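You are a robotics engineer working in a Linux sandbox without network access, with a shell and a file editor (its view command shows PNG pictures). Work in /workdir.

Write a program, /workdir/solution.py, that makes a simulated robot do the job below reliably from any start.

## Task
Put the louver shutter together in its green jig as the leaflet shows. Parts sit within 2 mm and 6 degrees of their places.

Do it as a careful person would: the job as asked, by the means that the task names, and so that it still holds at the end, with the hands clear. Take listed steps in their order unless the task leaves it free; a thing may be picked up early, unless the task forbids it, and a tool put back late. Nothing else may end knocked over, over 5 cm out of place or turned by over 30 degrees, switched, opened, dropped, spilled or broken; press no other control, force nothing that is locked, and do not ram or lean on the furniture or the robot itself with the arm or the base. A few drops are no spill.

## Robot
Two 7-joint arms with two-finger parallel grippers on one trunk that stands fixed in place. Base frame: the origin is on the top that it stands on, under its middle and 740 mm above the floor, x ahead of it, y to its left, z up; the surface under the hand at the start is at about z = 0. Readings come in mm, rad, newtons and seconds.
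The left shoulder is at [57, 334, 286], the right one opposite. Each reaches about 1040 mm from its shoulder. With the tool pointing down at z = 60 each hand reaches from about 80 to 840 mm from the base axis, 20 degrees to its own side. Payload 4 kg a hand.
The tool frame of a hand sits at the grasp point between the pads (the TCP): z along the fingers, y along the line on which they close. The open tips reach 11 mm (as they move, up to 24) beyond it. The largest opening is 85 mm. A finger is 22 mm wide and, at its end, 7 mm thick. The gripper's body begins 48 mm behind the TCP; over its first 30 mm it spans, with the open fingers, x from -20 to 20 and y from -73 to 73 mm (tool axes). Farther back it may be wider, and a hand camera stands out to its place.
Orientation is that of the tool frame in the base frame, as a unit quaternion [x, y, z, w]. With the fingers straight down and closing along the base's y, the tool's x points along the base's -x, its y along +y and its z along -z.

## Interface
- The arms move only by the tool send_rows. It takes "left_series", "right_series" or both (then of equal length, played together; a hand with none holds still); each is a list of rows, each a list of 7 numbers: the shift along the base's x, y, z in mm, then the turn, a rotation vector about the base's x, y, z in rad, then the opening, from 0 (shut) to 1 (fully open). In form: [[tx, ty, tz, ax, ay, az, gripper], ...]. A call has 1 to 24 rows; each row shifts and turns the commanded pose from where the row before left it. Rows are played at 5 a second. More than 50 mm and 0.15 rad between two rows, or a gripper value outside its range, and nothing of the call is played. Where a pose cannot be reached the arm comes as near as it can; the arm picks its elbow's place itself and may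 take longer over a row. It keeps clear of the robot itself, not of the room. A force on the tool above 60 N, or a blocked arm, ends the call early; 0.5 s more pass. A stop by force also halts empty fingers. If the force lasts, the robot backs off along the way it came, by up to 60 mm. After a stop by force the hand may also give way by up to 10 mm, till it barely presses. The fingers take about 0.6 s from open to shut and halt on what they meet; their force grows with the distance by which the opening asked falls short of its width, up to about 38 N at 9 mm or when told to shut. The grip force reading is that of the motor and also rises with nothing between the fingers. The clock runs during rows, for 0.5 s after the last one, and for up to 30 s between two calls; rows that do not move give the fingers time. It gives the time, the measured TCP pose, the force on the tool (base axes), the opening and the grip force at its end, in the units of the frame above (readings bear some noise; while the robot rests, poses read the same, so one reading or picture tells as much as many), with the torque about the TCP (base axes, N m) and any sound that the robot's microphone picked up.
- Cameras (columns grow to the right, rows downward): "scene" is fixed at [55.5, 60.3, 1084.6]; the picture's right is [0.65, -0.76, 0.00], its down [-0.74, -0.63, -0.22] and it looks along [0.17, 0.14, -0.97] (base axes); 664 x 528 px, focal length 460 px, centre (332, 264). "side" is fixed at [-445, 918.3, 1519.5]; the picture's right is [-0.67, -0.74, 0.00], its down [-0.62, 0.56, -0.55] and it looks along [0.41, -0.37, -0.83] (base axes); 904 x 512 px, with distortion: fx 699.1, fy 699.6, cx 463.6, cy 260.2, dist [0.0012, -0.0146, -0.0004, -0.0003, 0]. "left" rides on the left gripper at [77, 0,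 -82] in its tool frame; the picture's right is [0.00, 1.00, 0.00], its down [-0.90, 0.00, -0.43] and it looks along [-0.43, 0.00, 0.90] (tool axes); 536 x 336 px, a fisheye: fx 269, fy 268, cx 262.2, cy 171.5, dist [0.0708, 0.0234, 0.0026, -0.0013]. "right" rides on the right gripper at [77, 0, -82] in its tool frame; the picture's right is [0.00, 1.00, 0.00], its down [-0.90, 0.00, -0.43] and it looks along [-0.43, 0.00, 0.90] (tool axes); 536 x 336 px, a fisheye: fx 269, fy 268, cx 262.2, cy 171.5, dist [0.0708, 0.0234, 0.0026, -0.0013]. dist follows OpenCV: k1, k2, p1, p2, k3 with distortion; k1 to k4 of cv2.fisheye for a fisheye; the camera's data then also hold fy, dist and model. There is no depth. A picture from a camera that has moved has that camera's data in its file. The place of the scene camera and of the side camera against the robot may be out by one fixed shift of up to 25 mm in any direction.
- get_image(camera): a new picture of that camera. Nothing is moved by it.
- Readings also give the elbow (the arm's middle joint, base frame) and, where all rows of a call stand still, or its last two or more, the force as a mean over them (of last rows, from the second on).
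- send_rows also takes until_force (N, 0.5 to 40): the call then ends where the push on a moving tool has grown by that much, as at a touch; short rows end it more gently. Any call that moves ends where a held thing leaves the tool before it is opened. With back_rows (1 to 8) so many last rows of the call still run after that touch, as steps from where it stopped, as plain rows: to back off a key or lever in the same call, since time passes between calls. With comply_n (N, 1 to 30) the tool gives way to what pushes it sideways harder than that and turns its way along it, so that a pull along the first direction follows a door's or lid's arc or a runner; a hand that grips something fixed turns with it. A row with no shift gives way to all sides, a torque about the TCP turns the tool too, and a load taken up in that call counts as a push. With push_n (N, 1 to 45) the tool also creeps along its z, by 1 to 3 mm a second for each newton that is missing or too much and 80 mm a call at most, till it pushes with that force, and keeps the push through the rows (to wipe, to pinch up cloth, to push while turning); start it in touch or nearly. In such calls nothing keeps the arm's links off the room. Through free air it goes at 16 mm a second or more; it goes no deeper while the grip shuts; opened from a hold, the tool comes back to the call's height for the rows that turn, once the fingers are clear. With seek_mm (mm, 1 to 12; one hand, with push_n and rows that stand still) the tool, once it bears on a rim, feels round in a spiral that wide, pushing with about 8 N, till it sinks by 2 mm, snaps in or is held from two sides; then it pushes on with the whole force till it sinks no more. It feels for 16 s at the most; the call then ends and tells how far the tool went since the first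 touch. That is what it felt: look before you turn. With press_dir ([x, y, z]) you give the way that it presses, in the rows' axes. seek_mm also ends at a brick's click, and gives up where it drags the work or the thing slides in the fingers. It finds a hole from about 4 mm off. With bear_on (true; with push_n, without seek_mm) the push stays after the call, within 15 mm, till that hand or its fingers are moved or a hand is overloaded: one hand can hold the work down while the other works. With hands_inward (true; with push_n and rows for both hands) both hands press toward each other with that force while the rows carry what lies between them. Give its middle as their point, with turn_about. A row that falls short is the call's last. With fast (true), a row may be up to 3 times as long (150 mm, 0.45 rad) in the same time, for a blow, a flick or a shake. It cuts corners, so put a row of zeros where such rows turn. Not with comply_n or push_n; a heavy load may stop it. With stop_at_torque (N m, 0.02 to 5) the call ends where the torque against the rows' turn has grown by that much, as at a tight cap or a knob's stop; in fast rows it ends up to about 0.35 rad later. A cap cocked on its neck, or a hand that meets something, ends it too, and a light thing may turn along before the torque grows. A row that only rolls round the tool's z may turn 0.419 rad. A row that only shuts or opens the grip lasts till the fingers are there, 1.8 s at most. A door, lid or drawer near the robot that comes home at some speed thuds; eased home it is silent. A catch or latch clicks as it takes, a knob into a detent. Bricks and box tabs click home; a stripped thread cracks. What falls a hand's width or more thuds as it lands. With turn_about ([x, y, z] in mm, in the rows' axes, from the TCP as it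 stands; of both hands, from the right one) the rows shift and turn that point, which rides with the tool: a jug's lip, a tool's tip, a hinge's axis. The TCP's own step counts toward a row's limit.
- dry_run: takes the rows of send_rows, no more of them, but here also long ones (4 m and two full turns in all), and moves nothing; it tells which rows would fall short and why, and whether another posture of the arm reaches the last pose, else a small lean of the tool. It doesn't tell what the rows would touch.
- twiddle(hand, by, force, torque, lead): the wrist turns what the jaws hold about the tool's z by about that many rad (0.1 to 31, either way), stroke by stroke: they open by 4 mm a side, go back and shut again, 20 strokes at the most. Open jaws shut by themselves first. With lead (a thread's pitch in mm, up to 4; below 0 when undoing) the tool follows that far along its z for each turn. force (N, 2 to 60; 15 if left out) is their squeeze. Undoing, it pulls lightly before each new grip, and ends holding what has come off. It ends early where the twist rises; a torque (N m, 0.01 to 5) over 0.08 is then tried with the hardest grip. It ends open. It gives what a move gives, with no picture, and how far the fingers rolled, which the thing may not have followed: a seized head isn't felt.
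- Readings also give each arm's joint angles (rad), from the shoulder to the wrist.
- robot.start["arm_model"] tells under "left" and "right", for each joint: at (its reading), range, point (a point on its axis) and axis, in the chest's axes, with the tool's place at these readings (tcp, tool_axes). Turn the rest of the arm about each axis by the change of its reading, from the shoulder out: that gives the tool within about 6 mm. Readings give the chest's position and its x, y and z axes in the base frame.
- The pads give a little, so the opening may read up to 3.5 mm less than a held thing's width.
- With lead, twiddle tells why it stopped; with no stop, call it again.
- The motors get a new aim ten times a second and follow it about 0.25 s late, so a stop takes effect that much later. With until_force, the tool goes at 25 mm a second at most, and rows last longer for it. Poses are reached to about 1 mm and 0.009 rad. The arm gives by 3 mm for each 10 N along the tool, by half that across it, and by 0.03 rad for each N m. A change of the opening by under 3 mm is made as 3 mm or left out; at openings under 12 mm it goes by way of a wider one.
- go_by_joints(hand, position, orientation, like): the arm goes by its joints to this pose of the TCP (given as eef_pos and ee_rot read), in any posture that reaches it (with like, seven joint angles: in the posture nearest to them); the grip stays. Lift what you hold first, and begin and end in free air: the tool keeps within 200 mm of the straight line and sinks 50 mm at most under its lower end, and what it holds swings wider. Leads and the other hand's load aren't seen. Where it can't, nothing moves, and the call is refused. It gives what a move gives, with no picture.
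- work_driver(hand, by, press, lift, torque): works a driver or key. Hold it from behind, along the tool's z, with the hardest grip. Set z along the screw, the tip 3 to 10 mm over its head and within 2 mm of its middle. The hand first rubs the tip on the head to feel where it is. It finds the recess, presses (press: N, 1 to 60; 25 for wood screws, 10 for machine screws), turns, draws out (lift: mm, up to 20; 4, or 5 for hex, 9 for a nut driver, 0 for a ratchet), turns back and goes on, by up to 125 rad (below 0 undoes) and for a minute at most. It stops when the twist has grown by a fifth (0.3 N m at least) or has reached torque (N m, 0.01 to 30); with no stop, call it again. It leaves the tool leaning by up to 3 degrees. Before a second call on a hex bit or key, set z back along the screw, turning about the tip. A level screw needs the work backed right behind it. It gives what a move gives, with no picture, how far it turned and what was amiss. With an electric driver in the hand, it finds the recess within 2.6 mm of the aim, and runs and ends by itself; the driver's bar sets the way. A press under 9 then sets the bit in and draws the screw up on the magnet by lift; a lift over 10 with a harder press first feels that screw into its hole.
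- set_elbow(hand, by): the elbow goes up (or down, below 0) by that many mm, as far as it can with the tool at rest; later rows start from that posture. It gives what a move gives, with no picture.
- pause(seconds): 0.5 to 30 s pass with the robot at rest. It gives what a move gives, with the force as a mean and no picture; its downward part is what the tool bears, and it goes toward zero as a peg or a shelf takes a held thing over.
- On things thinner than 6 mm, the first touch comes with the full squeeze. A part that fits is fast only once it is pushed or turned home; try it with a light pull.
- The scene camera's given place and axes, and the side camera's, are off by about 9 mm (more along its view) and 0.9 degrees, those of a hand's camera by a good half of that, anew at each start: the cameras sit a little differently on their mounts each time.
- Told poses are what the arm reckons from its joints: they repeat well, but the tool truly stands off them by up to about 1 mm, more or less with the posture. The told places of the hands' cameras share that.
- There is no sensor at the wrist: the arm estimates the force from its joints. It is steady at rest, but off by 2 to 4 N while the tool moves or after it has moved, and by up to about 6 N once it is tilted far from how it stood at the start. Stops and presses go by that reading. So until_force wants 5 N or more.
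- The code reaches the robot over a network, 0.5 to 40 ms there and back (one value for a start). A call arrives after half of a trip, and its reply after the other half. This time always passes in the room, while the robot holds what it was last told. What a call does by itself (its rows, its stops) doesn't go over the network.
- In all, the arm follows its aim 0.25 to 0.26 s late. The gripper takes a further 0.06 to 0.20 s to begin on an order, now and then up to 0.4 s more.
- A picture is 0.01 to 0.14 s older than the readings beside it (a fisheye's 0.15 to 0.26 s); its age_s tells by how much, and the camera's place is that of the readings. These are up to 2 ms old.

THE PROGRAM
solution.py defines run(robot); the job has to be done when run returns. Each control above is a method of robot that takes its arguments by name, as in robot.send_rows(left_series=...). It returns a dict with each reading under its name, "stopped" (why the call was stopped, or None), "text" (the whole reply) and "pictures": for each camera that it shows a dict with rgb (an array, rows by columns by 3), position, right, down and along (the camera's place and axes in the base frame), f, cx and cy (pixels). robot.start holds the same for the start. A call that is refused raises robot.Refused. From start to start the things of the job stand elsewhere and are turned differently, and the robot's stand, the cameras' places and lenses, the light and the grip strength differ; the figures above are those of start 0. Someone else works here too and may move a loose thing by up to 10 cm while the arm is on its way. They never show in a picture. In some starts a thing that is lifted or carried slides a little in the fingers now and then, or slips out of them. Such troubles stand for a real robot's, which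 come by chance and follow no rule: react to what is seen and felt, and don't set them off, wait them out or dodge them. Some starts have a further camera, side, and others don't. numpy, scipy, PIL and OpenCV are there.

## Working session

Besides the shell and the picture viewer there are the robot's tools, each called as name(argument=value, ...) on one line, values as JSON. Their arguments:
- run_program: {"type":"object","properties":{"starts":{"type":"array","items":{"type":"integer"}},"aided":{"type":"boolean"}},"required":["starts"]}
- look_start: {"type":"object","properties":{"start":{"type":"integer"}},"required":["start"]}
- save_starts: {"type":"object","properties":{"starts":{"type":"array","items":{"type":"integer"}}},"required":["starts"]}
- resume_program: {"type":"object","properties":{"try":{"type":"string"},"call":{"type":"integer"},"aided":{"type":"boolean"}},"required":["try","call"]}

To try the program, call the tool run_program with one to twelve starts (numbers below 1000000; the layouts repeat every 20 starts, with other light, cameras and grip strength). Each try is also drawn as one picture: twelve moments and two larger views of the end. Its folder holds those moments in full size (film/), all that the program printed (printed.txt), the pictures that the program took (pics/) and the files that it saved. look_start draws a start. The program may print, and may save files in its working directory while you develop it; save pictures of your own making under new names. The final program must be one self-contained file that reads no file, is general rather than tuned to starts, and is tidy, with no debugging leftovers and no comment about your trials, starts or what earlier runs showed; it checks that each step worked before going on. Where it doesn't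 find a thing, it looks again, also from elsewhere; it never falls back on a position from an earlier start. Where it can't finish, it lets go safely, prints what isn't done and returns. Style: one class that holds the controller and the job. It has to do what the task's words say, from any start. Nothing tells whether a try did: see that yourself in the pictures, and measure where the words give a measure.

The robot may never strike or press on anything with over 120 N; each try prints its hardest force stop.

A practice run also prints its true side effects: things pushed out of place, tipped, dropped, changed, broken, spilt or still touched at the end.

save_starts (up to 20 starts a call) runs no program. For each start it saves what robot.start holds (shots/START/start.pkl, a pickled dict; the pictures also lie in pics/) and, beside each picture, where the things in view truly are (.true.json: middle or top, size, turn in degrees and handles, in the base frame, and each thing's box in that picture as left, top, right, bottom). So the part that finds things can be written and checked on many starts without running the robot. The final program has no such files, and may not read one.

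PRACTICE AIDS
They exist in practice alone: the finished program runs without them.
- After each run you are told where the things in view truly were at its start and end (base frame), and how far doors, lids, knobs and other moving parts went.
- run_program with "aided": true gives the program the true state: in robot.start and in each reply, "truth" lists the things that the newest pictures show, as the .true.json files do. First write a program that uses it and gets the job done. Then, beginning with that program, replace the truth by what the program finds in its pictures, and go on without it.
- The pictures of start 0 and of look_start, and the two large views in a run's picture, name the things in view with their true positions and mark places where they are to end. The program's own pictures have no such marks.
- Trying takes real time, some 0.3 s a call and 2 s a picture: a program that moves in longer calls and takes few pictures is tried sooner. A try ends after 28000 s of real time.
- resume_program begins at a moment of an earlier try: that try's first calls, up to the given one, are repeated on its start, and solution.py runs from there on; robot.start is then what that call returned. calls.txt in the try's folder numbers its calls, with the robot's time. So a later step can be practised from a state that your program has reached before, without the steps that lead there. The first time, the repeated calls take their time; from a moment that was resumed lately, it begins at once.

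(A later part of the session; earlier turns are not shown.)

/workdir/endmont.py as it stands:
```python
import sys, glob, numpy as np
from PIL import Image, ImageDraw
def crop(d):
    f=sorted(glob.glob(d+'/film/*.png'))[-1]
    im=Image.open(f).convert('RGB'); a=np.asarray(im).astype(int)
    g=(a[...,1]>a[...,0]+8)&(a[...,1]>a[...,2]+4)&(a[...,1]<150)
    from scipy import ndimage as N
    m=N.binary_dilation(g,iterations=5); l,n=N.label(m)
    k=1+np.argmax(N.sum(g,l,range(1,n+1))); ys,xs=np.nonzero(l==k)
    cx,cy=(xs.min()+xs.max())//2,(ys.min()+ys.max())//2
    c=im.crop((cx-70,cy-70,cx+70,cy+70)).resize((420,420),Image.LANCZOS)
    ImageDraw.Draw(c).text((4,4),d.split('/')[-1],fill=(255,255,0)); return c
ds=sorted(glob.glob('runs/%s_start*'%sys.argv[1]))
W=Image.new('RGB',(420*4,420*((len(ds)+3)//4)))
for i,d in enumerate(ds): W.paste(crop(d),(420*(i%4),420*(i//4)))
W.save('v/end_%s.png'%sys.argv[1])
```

run_program(starts=[212,213,214,215,216,217,218,219,5020,73341,410004,999992])

```text
start 212: the program ran to its end; ended at 1029 s after 668 calls; force stops 0; side effects: none; picture: runs/051_start212/film.png
truly, at the start (base frame, mm): hinge stile middle [351.0, 442.0, 14.0], turned -177.0 degrees; plain stile middle [344.0, 512.0, 14.0], turned -178.0 degrees; shutter rail middle [431.0, -93.0, 14.0], turned -7.0 degrees; cover strip middle [379.0, 577.0, 5.0], turned 1.0 degrees; shutter rail middle [504.0, -110.0, 14.0], turned 0.0 degrees; cover strip middle [352.0, 671.0, 5.0], turned 165.0 degrees; corner peg middle [469.0, 185.0, 5.0], turned 31.0 degrees; corner peg middle [573.0, -62.0, 19.0], turned 64.0 degrees; corner peg middle [494.0, 299.0, 19.0], turned 81.0 degrees; corner peg middle [512.0, 26.0, 19.0], turned 116.0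 degrees; louver slat middle [302.0, -26.0, 22.0], turned -90.0 degrees; louver slat middle [302.0, -54.0, 22.0], turned -90.0 degrees; louver slat middle [302.0, -82.0, 22.0], turned -90.0 degrees; louver slat middle [302.0, -110.0, 22.0], turned -90.0 degrees; louver slat middle [302.0, -138.0, 22.0], turned -90.0 degrees; louver slat middle [302.0, -166.0, 22.0], turned -90.0 degrees
truly, at the end (base frame, mm): hinge stile middle [256.0, 220.0, 26.0], turned -90.0 degrees; plain stile middle [415.0, 220.0, 26.0], turned -90.0 degrees; shutter rail middle [338.0, 350.0, 26.0], turned 90.0 degrees; cover strip middle [415.0, 220.0, 45.0], turned -90.0 degrees; shutter rail middle [338.0, 90.0, 26.0], turned -90.0 degrees; cover strip middle [259.0, 220.0, 45.0], turned 90.0 degrees; corner peg middle [416.0, 90.0, 34.0], turned 79.0 degrees; corner peg middle [415.0, 350.0, 34.0], turned -101.0 degrees; corner peg middle [259.0, 350.0, 34.0], turned 124.0 degrees; corner peg middle [259.0, 90.0, 34.0], turned 140.0 degrees; louver slat middle [337.0, 306.0, 28.0], turned -90.0 degrees; louver slat middle [338.0, 277.0, 28.0], turned -90.0 degrees; louver slat middle [337.0, 248.0, 28.0], turned -90.0 degrees; louver slat middle [338.0, 219.0, 28.0], turned -90.0 degrees; louver slat middle [337.0, 190.0, 28.0], turned -90.0 degrees; louver slat middle [338.0, 161.0, 28.0], turned -90.0 degrees
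peg 4: the peg had to be pushed free
The shutter is together.

start 213: the program ran to its end; ended at 898 s after 619 calls; force stops 0; side effects: none; picture: runs/051_start213/film.png
truly, at the start (base frame, mm): hinge stile middle [435.0, 272.0, 14.0], turned 180.0 degrees; plain stile middle [377.0, 325.0, 14.0], turned -180.0 degrees; shutter rail middle [428.0, -465.0, 14.0], turned 4.0 degrees; cover strip middle [358.0, 399.0, 5.0], turned 5.0 degrees; shutter rail middle [501.0, -300.0, 14.0], turned 5.0 degrees; cover strip middle [283.0, 480.0, 5.0], turned -178.0 degrees; corner peg middle [488.0, 117.0, 19.0], turned -47.0 degrees; corner peg middle [656.0, -258.0, 19.0], turned 135.0 degrees; corner peg middle [378.0, -179.0, 19.0], turned -79.0 degrees; corner peg middle [424.0, -284.0, 19.0], turned 31.0 degrees; louver slat middle [302.0, -226.0, 22.0], turned -90.0 degrees; louver slat middle [302.0, -254.0, 22.0], turned -90.0 degrees; louver slat middle [302.0, -282.0, 22.0], turned -90.0 degrees; louver slat middle [302.0, -310.0, 22.0], turned -90.0 degrees; louver slat middle [302.0, -338.0, 22.0], turned -90.0 degrees; louver slat middle [302.0, -366.0, 22.0], turned -90.0 degrees
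truly, at the end (base frame, mm): hinge stile middle [256.0, 21.0, 26.0], turned -90.0 degrees; plain stile middle [415.0, 20.0, 26.0], turned -90.0 degrees; shutter rail middle [337.0, -110.0, 26.0], turned 90.0 degrees; cover strip middle [415.0, 21.0, 45.0], turned -90.0 degrees; shutter rail middle [338.0, 150.0, 26.0], turned 90.0 degrees; cover strip middle [259.0, 21.0, 45.0], turned 90.0 degrees; corner peg middle [259.0, 151.0, 34.0], turned -56.0 degrees; corner peg middle [415.0, -110.0, 34.0], turned -147.0 degrees; corner peg middle [259.0, -110.0, 34.0], turned -147.0 degrees; corner peg middle [415.0, 150.0, 34.0], turned 169.0 degrees; louver slat middle [338.0, 107.0, 28.0], turned -90.0 degrees; louver slat middle [338.0, 78.0, 28.0], turned -90.0 degrees; louver slat middle [337.0, 49.0, 28.0], turned -90.0 degrees; louver slat middle [337.0, 20.0, 28.0], turned -90.0 degrees; louver slat middle [337.0, -9.0, 28.0], turned -90.0 degrees; louver slat middle [338.0, -38.0, 28.0], turned -90.0 degrees
The shutter is together.

start 214: the program ran to its end; ended at 911 s after 623 calls; force stops 0; side effects: none; picture: runs/051_start214/film.png
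truly, at the start (base frame, mm): hinge stile middle [370.0, 258.0, 14.0], turned 175.0 degrees; plain stile middle [490.0, 335.0, 14.0], turned 178.0 degrees; shutter rail middle [309.0, -496.0, 14.0], turned 61.0 degrees; cover strip middle [357.0, 398.0, 5.0], turned 0.0 degrees; shutter rail middle [481.0, -373.0, 14.0], turned 14.0 degrees; cover strip middle [254.0, 484.0, 5.0], turned 8.0 degrees; corner peg middle [465.0, 50.0, 19.0], turned -127.0 degrees; corner peg middle [488.0, 173.0, 19.0], turned -140.0 degrees; corner peg middle [620.0, -321.0, 19.0], turned -87.0 degrees; corner peg middle [490.0, 97.0, 19.0], turned 158.0 degrees; louver slat middle [302.0, -226.0, 22.0], turned -90.0 degrees; louver slat middle [302.0, -254.0, 22.0], turned -90.0 degrees; louver slat middle [302.0, -282.0, 22.0], turned -90.0 degrees; louver slat middle [302.0, -310.0, 22.0], turned -90.0 degrees; louver slat middle [302.0, -338.0, 22.0], turned -90.0 degrees; louver slat middle [302.0, -366.0, 22.0], turned -90.0 degrees
truly, at the end (base frame, mm): hinge stile middle [256.0, 20.0, 26.0], turned -90.0 degrees; plain stile middle [415.0, 20.0, 26.0], turned -90.0 degrees; shutter rail middle [337.0, -110.0, 26.0], turned 90.0 degrees; cover strip middle [415.0, 20.0, 45.0], turned -90.0 degrees; shutter rail middle [337.0, 150.0, 26.0], turned 90.0 degrees; cover strip middle [259.0, 21.0, 45.0], turned -90.0 degrees; corner peg middle [259.0, 150.0, 34.0], turned -148.0 degrees; corner peg middle [415.0, 150.0, 34.0], turned -123.0 degrees; corner peg middle [415.0, -110.0, 34.0], turned -11.0 degrees; corner peg middle [259.0, -110.0, 34.0], turned 71.0 degrees; louver slat middle [337.0, 106.0, 28.0], turned -90.0 degrees; louver slat middle [337.0, 77.0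, 28.0], turned -90.0 degrees; louver slat middle [338.0, 48.0, 28.0], turned -90.0 degrees; louver slat middle [338.0, 19.0, 28.0], turned -90.0 degrees; louver slat middle [337.0, -10.0, 28.0], turned -90.0 degrees; louver slat middle [338.0, -39.0, 28.0], turned -90.0 degrees
The shutter is together.

start 215: the program ran to its end; ended at 992 s after 651 calls; force stops 0; side effects: none; picture: runs/051_start215/film.png
truly, at the start (base frame, mm): hinge stile middle [395.0, 255.0, 14.0], turned 178.0 degrees; plain stile middle [518.0, 338.0, 14.0], turned 1.0 degrees; shutter rail middle [458.0, -273.0, 14.0], turned 6.0 degrees; cover strip middle [386.0, 399.0, 5.0], turned -3.0 degrees; shutter rail middle [260.0, -482.0, 14.0], turned -64.0 degrees; cover strip middle [300.0, 505.0, 5.0], turned -1.0 degrees; corner peg middle [465.0, -149.0, 19.0], turned 127.0 degrees; corner peg middle [315.0, -162.0, 19.0], turned -150.0 degrees; corner peg middle [504.0, 143.0, 19.0], turned 161.0 degrees; corner peg middle [519.0, -338.0, 19.0], turned -89.0 degrees; louver slat middle [302.0, -226.0, 22.0], turned -90.0 degrees; louver slat middle [302.0, -254.0, 22.0], turned -90.0 degrees; louver slat middle [302.0, -282.0, 22.0], turned -90.0 degrees; louver slat middle [302.0, -310.0, 22.0], turned -90.0 degrees; louver slat middle [302.0, -338.0, 22.0], turned -90.0 degrees; louver slat middle [302.0, -366.0, 22.0], turned -90.0 degrees
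truly, at the end (base frame, mm): hinge stile middle [256.0, 20.0, 26.0], turned -90.0 degrees; plain stile middle [415.0, 20.0, 26.0], turned -90.0 degrees; shutter rail middle [337.0, 150.0, 26.0], turned -90.0 degrees; cover strip middle [414.0, 21.0, 45.0], turned -90.0 degrees; shutter rail middle [338.0, -110.0, 26.0], turned -90.0 degrees; cover strip middle [259.0, 21.0, 45.0], turned -89.0 degrees; corner peg middle [415.0, 150.0, 34.0], turned 146.0 degrees; corner peg middle [259.0, -110.0, 34.0], turned -79.0 degrees; corner peg middle [258.0, 150.0, 34.0], turned -144.0 degrees; corner peg middle [415.0, -110.0, 34.0], turned -78.0 degrees; louver slat middle [338.0, 106.0, 28.0], turned -90.0 degrees; louver slat middle [338.0, 77.0, 28.0], turned -90.0 degrees; louver slat middle [337.0, 48.0, 28.0], turned -90.0 degrees; louver slat middle [337.0, 19.0, 28.0], turned -90.0 degrees; louver slat middle [338.0, -10.0, 28.0], turned -90.0 degrees; louver slat middle [338.0, -39.0, 28.0], turned -90.0 degrees
slat 6: the slat did not come up: stopped in row 3 (right hand): the held thing left the tool; the commanded pose is now the measured one
The shutter is together.

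start 216: the program ran to its end; ended at 975 s after 671 calls; force stops 0; side effects: none; picture: runs/051_start216/film.png
truly, at the start (base frame, mm): hinge stile middle [169.0, 228.0, 14.0], turned -173.0 degrees; plain stile middle [268.0, 302.0, 14.0], turned 179.0 degrees; shutter rail middle [427.0, -360.0, 14.0], turned -2.0 degrees; cover strip middle [493.0, 393.0, 5.0], turned -15.0 degrees; shutter rail middle [523.0, -352.0, 14.0], turned -11.0 degrees; cover strip middle [461.0, 528.0, 5.0], turned 178.0 degrees; corner peg middle [487.0, 79.0, 19.0], turned 30.0 degrees; corner peg middle [381.0, -159.0, 19.0], turned 53.0 degrees; corner peg middle [511.0, -222.0, 19.0], turned -168.0 degrees; corner peg middle [210.0, -5.0, 19.0], turned 113.0 degrees; louver slat middle [302.0, -226.0, 22.0], turned -90.0 degrees; louver slat middle [302.0, -254.0, 22.0], turned -90.0 degrees; louver slat middle [302.0, -282.0, 22.0], turned -90.0 degrees; louver slat middle [302.0, -310.0, 22.0], turned -90.0 degrees; louver slat middle [302.0, -338.0, 22.0], turned -90.0 degrees; louver slat middle [302.0, -366.0, 22.0], turned -90.0 degrees
truly, at the end (base frame, mm): hinge stile middle [256.0, 20.0, 26.0], turned -90.0 degrees; plain stile middle [415.0, 20.0, 26.0], turned -90.0 degrees; shutter rail middle [337.0, 149.0, 26.0], turned 90.0 degrees; cover strip middle [415.0, 20.0, 45.0], turned -90.0 degrees; shutter rail middle [337.0, -110.0, 26.0], turned -90.0 degrees; cover strip middle [259.0, 20.0, 45.0], turned 90.0 degrees; corner peg middle [415.0, 149.0, 34.0], turned 34.0 degrees; corner peg middle [259.0, -110.0, 34.0], turned 101.0 degrees; corner peg middle [416.0, -111.0, 34.0], turned -168.0 degrees; corner peg middle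 [259.0, 150.0, 34.0], turned 124.0 degrees; louver slat middle [337.0, 106.0, 28.0], turned -90.0 degrees; louver slat middle [338.0, 77.0, 28.0], turned -90.0 degrees; louver slat middle [337.0, 48.0, 28.0], turned -90.0 degrees; louver slat middle [337.0, 19.0, 28.0], turned -90.0 degrees; louver slat middle [337.0, -10.0, 28.0], turned -90.0 degrees; louver slat middle [338.0, -39.0, 28.0], turned -90.0 degrees
The shutter is together.

start 217: the program ran to its end; ended at 994 s after 637 calls; force stops 0; side effects: none; picture: runs/051_start217/film.png
truly, at the start (base frame, mm): hinge stile middle [331.0, 248.0, 14.0], turned -180.0 degrees; plain stile middle [357.0, 326.0, 14.0], turned 179.0 degrees; shutter rail middle [595.0, -239.0, 14.0], turned -98.0 degrees; cover strip middle [310.0, 379.0, 5.0], turned 0.0 degrees; shutter rail middle [491.0, -408.0, 14.0], turned 37.0 degrees; cover strip middle [440.0, 512.0, 5.0], turned -15.0 degrees; corner peg middle [503.0, 102.0, 19.0], turned -163.0 degrees; corner peg middle [524.0, 207.0, 19.0], turned 157.0 degrees; corner peg middle [492.0, 44.0, 19.0], turned 122.0 degrees; corner peg middle [157.0, -205.0, 19.0], turned 68.0 degrees; louver slat middle [302.0, -226.0, 22.0], turned -90.0 degrees; louver slat middle [302.0, -254.0, 22.0], turned -90.0 degrees; louver slat middle [302.0, -282.0, 22.0], turned -90.0 degrees; louver slat middle [302.0, -310.0, 22.0], turned -90.0 degrees; louver slat middle [302.0, -338.0, 22.0], turned -90.0 degrees; louver slat middle [302.0, -366.0, 22.0], turned -90.0 degrees
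truly, at the end (base frame, mm): hinge stile middle [256.0, 20.0, 26.0], turned -90.0 degrees; plain stile middle [415.0, 20.0, 26.0], turned -90.0 degrees; shutter rail middle [337.0, -110.0, 26.0], turned 90.0 degrees; cover strip middle [415.0, 20.0, 45.0], turned -90.0 degrees; shutter rail middle [338.0, 150.0, 26.0], turned 90.0 degrees; cover strip middle [259.0, 21.0, 45.0], turned -90.0 degrees; corner peg middle [259.0, 150.0, 34.0], turned -169.0 degrees; corner peg middle [415.0, 150.0, 34.0], turned -146.0 degrees; corner peg middle [415.0, -110.0, 34.0], turned 145.0 degrees; corner peg middle [259.0, -110.0, 34.0], turned 102.0 degrees; louver slat middle [338.0, 107.0, 28.0], turned -90.0 degrees; louver slat middle [337.0, 78.0, 28.0], turned -90.0 degrees; louver slat middle [337.0, 49.0, 28.0], turned -90.0 degrees; louver slat middle [338.0, 20.0, 28.0], turned -90.0 degrees; louver slat middle [338.0, -9.0, 28.0], turned -90.0 degrees; louver slat middle [338.0, -38.0, 28.0], turned -90.0 degrees
The shutter is together.

start 218: the program ran to its end; ended at 892 s after 592 calls; force stops 0; side effects: none; picture: runs/051_start218/film.png
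truly, at the start (base frame, mm): hinge stile middle [371.0, 126.0, 14.0], turned -6.0 degrees; plain stile middle [261.0, 232.0, 14.0], turned 178.0 degrees; shutter rail middle [432.0, -410.0, 14.0], turned 0.0 degrees; cover strip middle [359.0, 291.0, 5.0], turned -2.0 degrees; shutter rail middle [494.0, -397.0, 14.0], turned -179.0 degrees; cover strip middle [375.0, 394.0, 5.0], turned -2.0 degrees; corner peg middle [461.0, 214.0, 19.0], turned 165.0 degrees; corner peg middle [453.0, -555.0, 19.0], turned 28.0 degrees; corner peg middle [392.0, -432.0, 19.0], turned -63.0 degrees; corner peg middle [488.0, 4.0, 19.0], turned 136.0 degrees; louver slat middle [302.0, -326.0, 22.0], turned -90.0 degrees; louver slat middle [302.0, -354.0, 22.0], turned -90.0 degrees; louver slat middle [302.0, -382.0, 22.0], turned -90.0 degrees; louver slat middle [302.0, -410.0, 22.0], turned -90.0 degrees; louver slat middle [302.0, -438.0, 22.0], turned -90.0 degrees; louver slat middle [302.0, -466.0, 22.0], turned -90.0 degrees
truly, at the end (base frame, mm): hinge stile middle [256.0, -80.0, 26.0], turned -90.0 degrees; plain stile middle [416.0, -80.0, 26.0], turned -90.0 degrees; shutter rail middle [338.0, 50.0, 26.0], turned 90.0 degrees; cover strip middle [415.0, -81.0, 45.0], turned -90.0 degrees; shutter rail middle [337.0, -210.0, 26.0], turned -90.0 degrees; cover strip middle [259.0, -80.0, 45.0], turned -90.0 degrees; corner peg middle [415.0, -210.0, 34.0], turned 56.0 degrees; corner peg middle [259.0, -210.0, 34.0], turned -33.0 degrees; corner peg middle [259.0, 50.0, 34.0], turned 169.0 degrees; louver slat middle [337.0, 7.0, 28.0], turned -90.0 degrees; louver slat middle [337.0, -22.0, 28.0], turned -90.0 degrees; louver slat middle [337.0, -51.0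, 28.0], turned -90.0 degrees; louver slat middle [337.0, -80.0, 28.0], turned -90.0 degrees; louver slat middle [338.0, -109.0, 28.0], turned -90.0 degrees; louver slat middle [338.0, -138.0, 28.0], turned -90.0 degrees; louver slat middle [338.0, -167.0, 28.0], turned -90.0 degrees
The shutter is together.

start 219: the program ran to its end; ended at 904 s after 610 calls; force stops 0; side effects: none; picture: runs/051_start219/film.png
truly, at the start (base frame, mm): hinge stile middle [360.0, 241.0, 14.0], turned -178.0 degrees; plain stile middle [319.0, 317.0, 14.0], turned 176.0 degrees; shutter rail middle [368.0, -475.0, 14.0], turned 106.0 degrees; cover strip middle [362.0, 381.0, 5.0], turned 1.0 degrees; shutter rail middle [514.0, -344.0, 14.0], turned -179.0 degrees; cover strip middle [334.0, 477.0, 5.0], turned 170.0 degrees; corner peg middle [495.0, 112.0, 19.0], turned 116.0 degrees; corner peg middle [415.0, -343.0, 19.0], turned 173.0 degrees; corner peg middle [363.0, -177.0, 19.0], turned -70.0 degrees; corner peg middle [629.0, -283.0, 19.0], turned 155.0 degrees; louver slat middle [302.0, -226.0, 22.0], turned -90.0 degrees; louver slat middle [302.0, -254.0, 22.0], turned -90.0 degrees; louver slat middle [302.0, -282.0, 22.0], turned -90.0 degrees; louver slat middle [302.0, -310.0, 22.0], turned -90.0 degrees; louver slat middle [302.0, -338.0, 22.0], turned -90.0 degrees; louver slat middle [302.0, -366.0, 22.0], turned -90.0 degrees
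truly, at the end (base frame, mm): hinge stile middle [256.0, 20.0, 26.0], turned -90.0 degrees; plain stile middle [415.0, 20.0, 26.0], turned -90.0 degrees; shutter rail middle [337.0, -110.0, 26.0], turned 90.0 degrees; cover strip middle [415.0, 20.0, 45.0], turned -90.0 degrees; shutter rail middle [338.0, 150.0, 26.0], turned -90.0 degrees; cover strip middle [259.0, 20.0, 45.0], turned 90.0 degrees; corner peg middle [259.0, 150.0, 34.0], turned -169.0 degrees; corner peg middle [415.0, -110.0, 34.0], turned 161.0 degrees; corner peg middle [259.0, -110.0, 34.0], turned -80.0 degrees; corner peg middle [415.0, 150.0, 34.0], turned -123.0 degrees; louver slat middle [338.0, 107.0, 28.0], turned -90.0 degrees; louver slat middle [338.0, 78.0, 28.0], turned -90.0 degrees; louver slat middle [337.0, 49.0, 28.0], turned -90.0 degrees; louver slat middle [338.0, 20.0, 28.0], turned -90.0 degrees; louver slat middle [338.0, -9.0, 28.0], turned -90.0 degrees; louver slat middle [338.0, -38.0, 28.0], turned -90.0 degrees
The shutter is together.

start 5020: the program ran to its end; ended at 950 s after 627 calls; force stops 0; side effects: none; picture: runs/051_start5020/film.png
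truly, at the start (base frame, mm): hinge stile middle [205.0, 453.0, 14.0], turned 174.0 degrees; plain stile middle [285.0, 532.0, 14.0], turned 177.0 degrees; shutter rail middle [339.0, -200.0, 14.0], turned 176.0 degrees; cover strip middle [277.0, 590.0, 5.0], turned 0.0 degrees; shutter rail middle [520.0, -81.0, 14.0], turned -79.0 degrees; cover strip middle [320.0, 653.0, 5.0], turned 0.0 degrees; corner peg middle [336.0, -14.0, 19.0], turned 83.0 degrees; corner peg middle [262.0, 12.0, 19.0], turned 154.0 degrees; corner peg middle [366.0, -59.0, 19.0], turned 104.0 degrees; corner peg middle [349.0, 18.0, 19.0], turned -73.0 degrees; louver slat middle [202.0, -26.0, 22.0], turned -90.0 degrees; louver slat middle [202.0, -54.0, 22.0], turned -90.0 degrees; louver slat middle [202.0, -82.0, 22.0], turned -90.0 degrees; louver slat middle [202.0, -110.0, 22.0], turned -90.0 degrees; louver slat middle [202.0, -138.0, 22.0], turned -90.0 degrees; louver slat middle [202.0, -166.0, 22.0], turned -90.0 degrees
truly, at the end (base frame, mm): hinge stile middle [156.0, 220.0, 26.0], turned -90.0 degrees; plain stile middle [315.0, 220.0, 26.0], turned -90.0 degrees; shutter rail middle [238.0, 90.0, 26.0], turned -90.0 degrees; cover strip middle [315.0, 219.0, 45.0], turned -90.0 degrees; shutter rail middle [237.0, 350.0, 26.0], turned 90.0 degrees; cover strip middle [159.0, 219.0, 45.0], turned -90.0 degrees; corner peg middle [315.0, 350.0, 34.0], turned 169.0 degrees; corner peg middle [159.0, 350.0, 34.0], turned 34.0 degrees; corner peg middle [316.0, 90.0, 34.0], turned 126.0 degrees; corner peg middle [159.0, 90.0, 34.0], turned -11.0 degrees; louver slat middle [237.0, 306.0, 28.0], turned -90.0 degrees; louver slat middle [238.0, 277.0, 28.0],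 turned -90.0 degrees; louver slat middle [238.0, 248.0, 28.0], turned -90.0 degrees; louver slat middle [238.0, 219.0, 28.0], turned -90.0 degrees; louver slat middle [238.0, 190.0, 28.0], turned -90.0 degrees; louver slat middle [238.0, 161.0, 28.0], turned -90.0 degrees
The shutter is together.

start 73341: the program ran to its end; ended at 1320 s after 881 calls; force stops 0; side effects: none; picture: runs/051_start73341/film.png
truly, at the start (base frame, mm): hinge stile middle [379.0, 398.0, 14.0], turned -178.0 degrees; plain stile middle [486.0, 472.0, 14.0], turned -4.0 degrees; shutter rail middle [419.0, -162.0, 14.0], turned 4.0 degrees; cover strip middle [393.0, 536.0, 5.0], turned 1.0 degrees; shutter rail middle [554.0, -214.0, 14.0], turned 139.0 degrees; cover strip middle [295.0, 620.0, 5.0], turned 168.0 degrees; corner peg middle [430.0, -40.0, 19.0], turned -44.0 degrees; corner peg middle [111.0, -21.0, 19.0], turned 143.0 degrees; corner peg middle [355.0, -31.0, 19.0], turned -152.0 degrees; corner peg middle [315.0, -16.0, 19.0], turned 136.0 degrees; louver slat middle [302.0, -76.0, 22.0], turned -90.0 degrees; louver slat middle [302.0, -104.0, 22.0], turned -90.0 degrees; louver slat middle [302.0, -132.0, 22.0], turned -90.0 degrees; louver slat middle [302.0, -160.0, 22.0], turned -90.0 degrees; louver slat middle [302.0, -188.0, 22.0], turned -90.0 degrees; louver slat middle [302.0, -216.0, 22.0], turned -90.0 degrees
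truly, at the end (base frame, mm): hinge stile middle [256.0, 170.0, 26.0], turned -90.0 degrees; plain stile middle [415.0, 170.0, 26.0], turned -90.0 degrees; shutter rail middle [337.0, 300.0, 26.0], turned -90.0 degrees; cover strip middle [416.0, 169.0, 45.0], turned -90.0 degrees; shutter rail middle [337.0, 39.0, 26.0], turned 90.0 degrees; cover strip middle [259.0, 170.0, 45.0], turned 90.0 degrees; corner peg middle [415.0, 300.0, 34.0], turned 79.0 degrees; corner peg middle [416.0, 39.0, 34.0], turned 58.0 degrees; corner peg middle [259.0, 39.0, 34.0], turned -124.0 degrees; corner peg middle [259.0, 300.0, 34.0], turned 34.0 degrees; louver slat middle [336.0, 256.0, 28.0], turned -90.0 degrees; louver slat middle [338.0, 227.0, 28.0], turned -90.0 degrees; louver slat middle [337.0, 198.0, 28.0], turned -90.0 degrees; louver slat middle [338.0, 169.0, 28.0], turned -90.0 degrees; louver slat middle [337.0, 140.0, 28.0], turned -90.0 degrees; louver slat middle [338.0, 111.0, 28.0], turned -90.0 degrees
hinge stile: the hinge stile did not come up: stopped in row 3 (right hand): the held thing left the tool; the commanded pose is now the measured one
rail 2: the right hand did not get through: stopped in row 4 (right hand): the held thing left the tool; the commanded pose is now the measured one
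slat 3: it does not go in
slat 7: the slat did not come up: stopped in row 3 (right hand): the held thing left the tool; the commanded pose is now the measured one
The shutter is together.

start 410004: the program ran to its end; ended at 982 s after 656 calls; force stops 0; side effects: none; picture: runs/051_start410004/film.png
truly, at the start (base frame, mm): hinge stile middle [301.0, 343.0, 14.0], turned 175.0 degrees; plain stile middle [330.0, 412.0, 14.0], turned -179.0 degrees; shutter rail middle [370.0, -267.0, 14.0], turned -4.0 degrees; cover strip middle [268.0, 518.0, 5.0], turned -3.0 degrees; shutter rail middle [515.0, -272.0, 14.0], turned -177.0 degrees; cover strip middle [316.0, 591.0, 5.0], turned -2.0 degrees; corner peg middle [193.0, -77.0, 19.0], turned -52.0 degrees; corner peg middle [430.0, 165.0, 5.0], turned -90.0 degrees; corner peg middle [507.0, -129.0, 19.0], turned 65.0 degrees; corner peg middle [426.0, -87.0, 19.0], turned -100.0 degrees; louver slat middle [252.0, -126.0, 22.0], turned -90.0 degrees; louver slat middle [252.0, -154.0, 22.0], turned -90.0 degrees; louver slat middle [252.0, -182.0, 22.0], turned -90.0 degrees; louver slat middle [252.0, -210.0, 22.0], turned -90.0 degrees; louver slat middle [252.0, -238.0, 22.0], turned -90.0 degrees; louver slat middle [252.0, -266.0, 22.0], turned -90.0 degrees
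truly, at the end (base frame, mm): hinge stile middle [206.0, 120.0, 26.0], turned -90.0 degrees; plain stile middle [365.0, 120.0, 26.0], turned -90.0 degrees; shutter rail middle [288.0, 250.0, 26.0], turned -90.0 degrees; cover strip middle [365.0, 120.0, 45.0], turned -90.0 degrees; shutter rail middle [287.0, -10.0, 26.0], turned 90.0 degrees; cover strip middle [209.0, 120.0, 45.0], turned -90.0 degrees; corner peg middle [209.0, 250.0, 34.0], turned -124.0 degrees; corner peg middle [365.0, -10.0, 34.0], turned -83.0 degrees; corner peg middle [365.0, 250.0, 34.0], turned 57.0 degrees; corner peg middle [209.0, -10.0, 34.0], turned -147.0 degrees; louver slat middle [288.0, 206.0, 28.0], turned -90.0 degrees; louver slat middle [287.0, 177.0, 28.0], turned -90.0 degrees; louver slat middle [288.0, 148.0, 28.0], turned -90.0 degrees; louver slat middle [288.0, 119.0, 28.0], turned -90.0 degrees; louver slat middle [288.0, 90.0, 28.0], turned -90.0 degrees; louver slat middle [287.0, 61.0, 28.0], turned -90.0 degrees
peg 1: the right hand did not get through: stopped in row 1 (right hand): the held thing left the tool; the commanded pose is now the measured one
The shutter is together.

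start 999992: the program ran to its end; ended at 1114 s after 707 calls; force stops 0; side effects: none; picture: runs/051_start999992/film.png
truly, at the start (base frame, mm): hinge stile middle [351.0, 442.0, 14.0], turned -177.0 degrees; plain stile middle [344.0, 512.0, 14.0], turned -178.0 degrees; shutter rail middle [431.0, -93.0, 14.0], turned -7.0 degrees; cover strip middle [379.0, 577.0, 5.0], turned 1.0 degrees; shutter rail middle [504.0, -110.0, 14.0], turned 0.0 degrees; cover strip middle [352.0, 671.0, 5.0], turned 165.0 degrees; corner peg middle [469.0, 185.0, 5.0], turned 31.0 degrees; corner peg middle [573.0, -62.0, 19.0], turned 64.0 degrees; corner peg middle [494.0, 299.0, 19.0], turned 81.0 degrees; corner peg middle [512.0, 26.0, 19.0], turned 116.0 degrees; louver slat middle [302.0, -26.0, 22.0], turned -90.0 degrees; louver slat middle [302.0, -54.0, 22.0], turned -90.0 degrees; louver slat middle [302.0, -82.0, 22.0], turned -90.0 degrees; louver slat middle [302.0, -110.0, 22.0], turned -90.0 degrees; louver slat middle [302.0, -138.0, 22.0], turned -90.0 degrees; louver slat middle [302.0, -166.0, 22.0], turned -90.0 degrees
truly, at the end (base frame, mm): hinge stile middle [256.0, 220.0, 26.0], turned -90.0 degrees; plain stile middle [415.0, 220.0, 26.0], turned -90.0 degrees; shutter rail middle [336.0, 350.0, 26.0], turned 90.0 degrees; cover strip middle [415.0, 221.0, 45.0], turned -90.0 degrees; shutter rail middle [338.0, 90.0, 26.0], turned -90.0 degrees; cover strip middle [259.0, 220.0, 45.0], turned 91.0 degrees; corner peg middle [416.0, 90.0, 34.0], turned 57.0 degrees; corner peg middle [415.0, 350.0, 34.0], turned 146.0 degrees; corner peg middle [258.0, 351.0, 34.0], turned 147.0 degrees; corner peg middle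 [260.0, 90.0, 34.0], turned 95.0 degrees; louver slat middle [338.0, 307.0, 28.0], turned -90.0 degrees; louver slat middle [337.0, 278.0, 28.0], turned -90.0 degrees; louver slat middle [337.0, 249.0, 28.0], turned -90.0 degrees; louver slat middle [338.0, 220.0, 28.0], turned -90.0 degrees; louver slat middle [338.0, 191.0, 28.0], turned -90.0 degrees; louver slat middle [337.0, 162.0, 28.0], turned -90.0 degrees
peg 4: the peg had to be pushed free
cover 2: the left hand did not get through: stopped in row 12 (left hand): the held thing left the tool; the commanded pose is now the measured one
cover 2: the cover did not come up: stopped in row 5 (left hand): the held thing left the tool; the commanded pose is now the measured one
The shutter is together.
```

```bash
cd /workdir; python3 endmont.py 050; python3 endmont.py 051; ls v/end_05*.png; cmp solution.py /tmp/final_v5.py && echo same
```

```text
v/end_050.png
v/end_051.png
same
```

View /workdir/v/end_050.png

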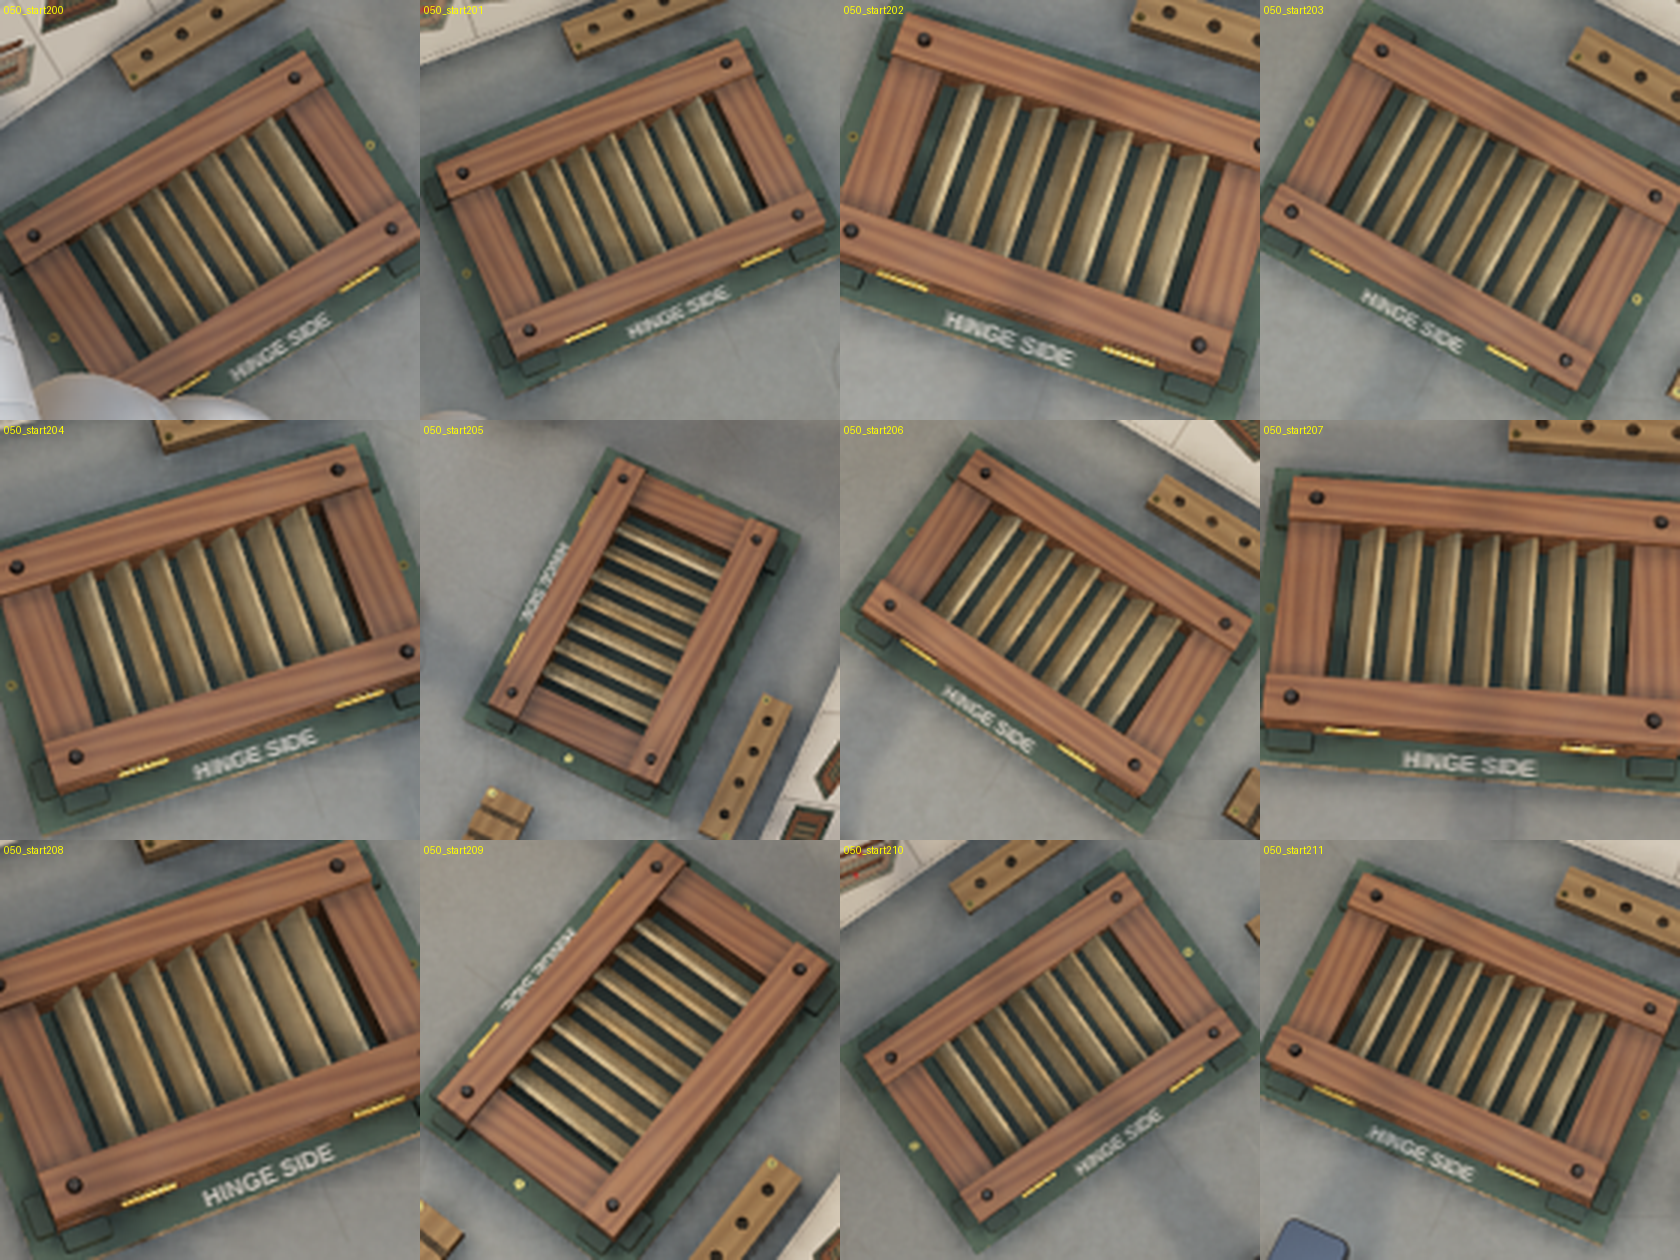

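View /workdir/v/end_051.png

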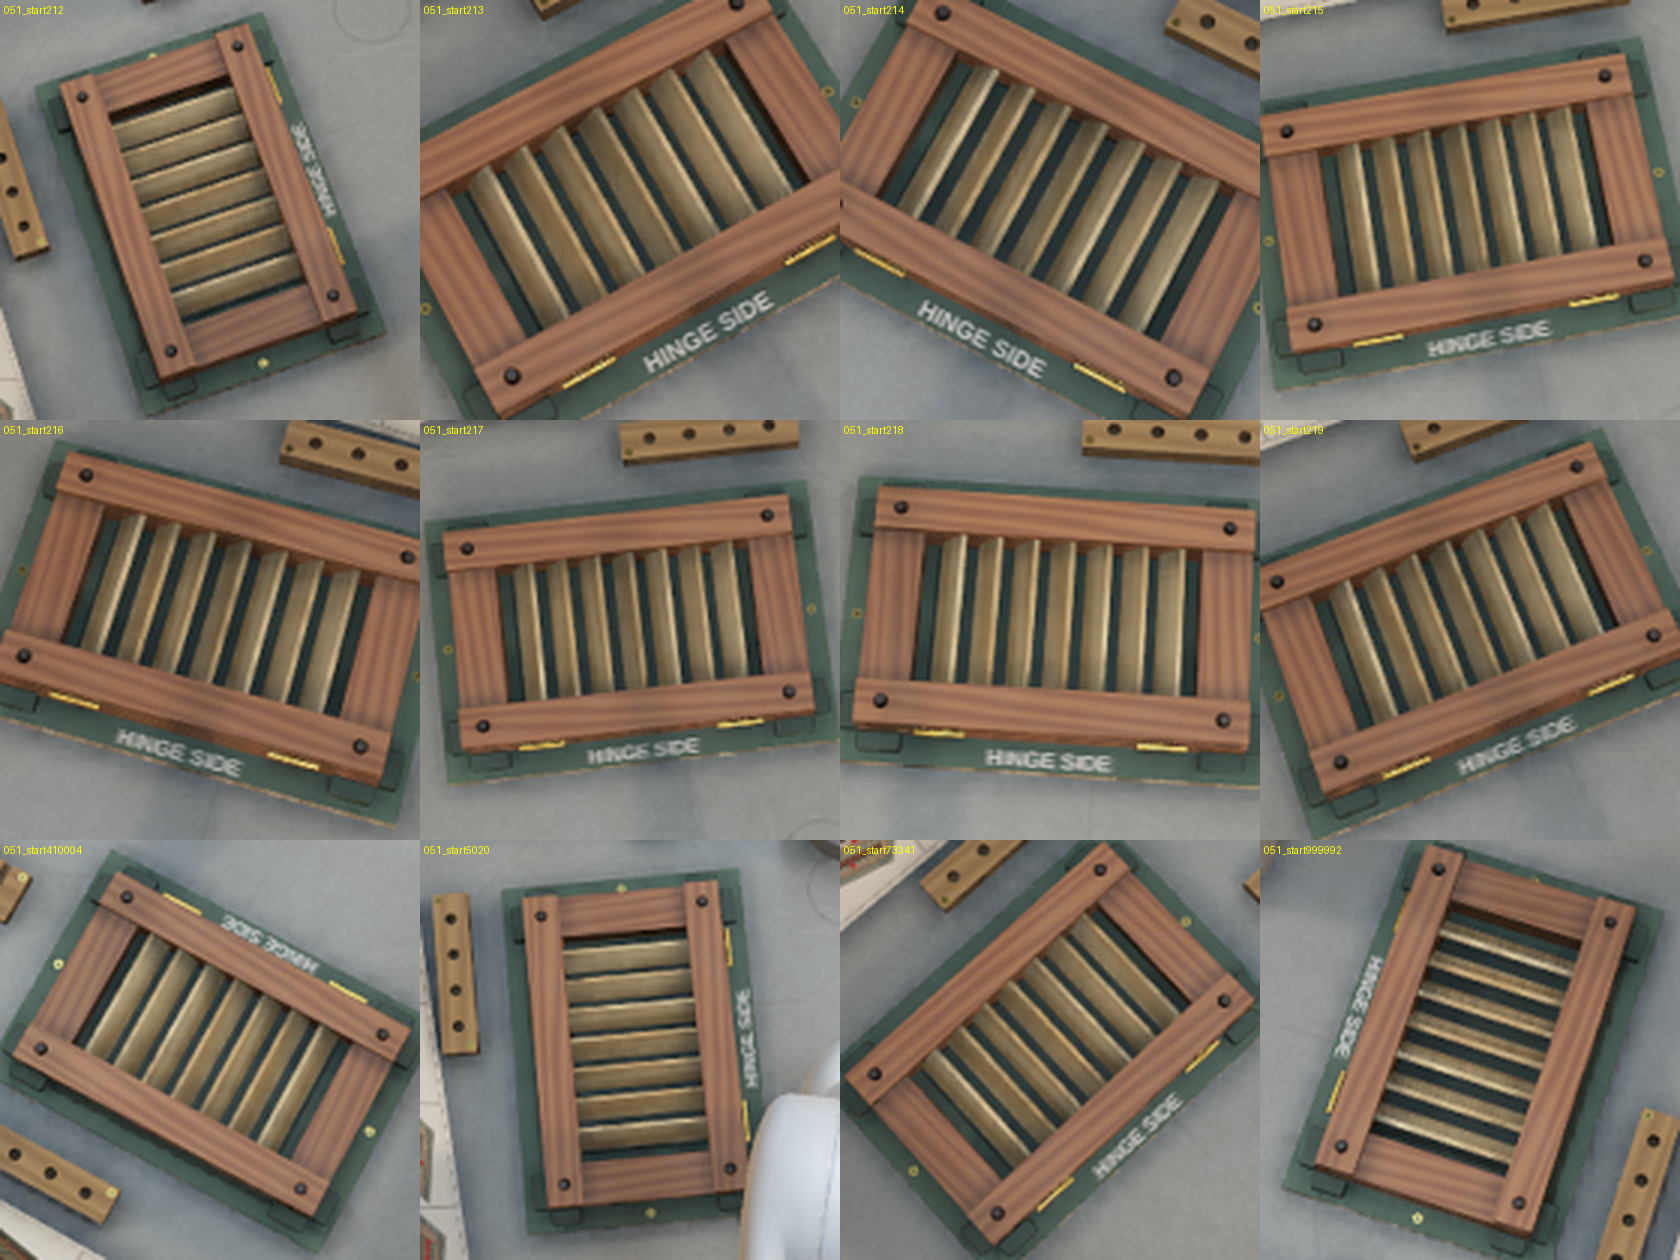

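```bash
cd /workdir; echo "tries with a drop:"; grep -l "left the tool" runs/05[01]_*/printed.txt | wc -l; echo "drops:"; cat runs/05[01]_*/printed.txt | grep -c "left the tool"; grep -H -v -e "left the tool" -e "is together" runs/05[01]_*/printed.txt | cut -c1-160
```

```text
tries with a drop:
11
drops:
15
runs/050_start200/printed.txt:cover 1: the cover was moved as the hand came down
runs/050_start201/printed.txt:slat 7: no slat is to be seen
runs/050_start207/printed.txt:slat 3: it does not go in
runs/051_start212/printed.txt:peg 4: the peg had to be pushed free
runs/051_start73341/printed.txt:slat 3: it does not go in
runs/051_start999992/printed.txt:peg 4: the peg had to be pushed free
```

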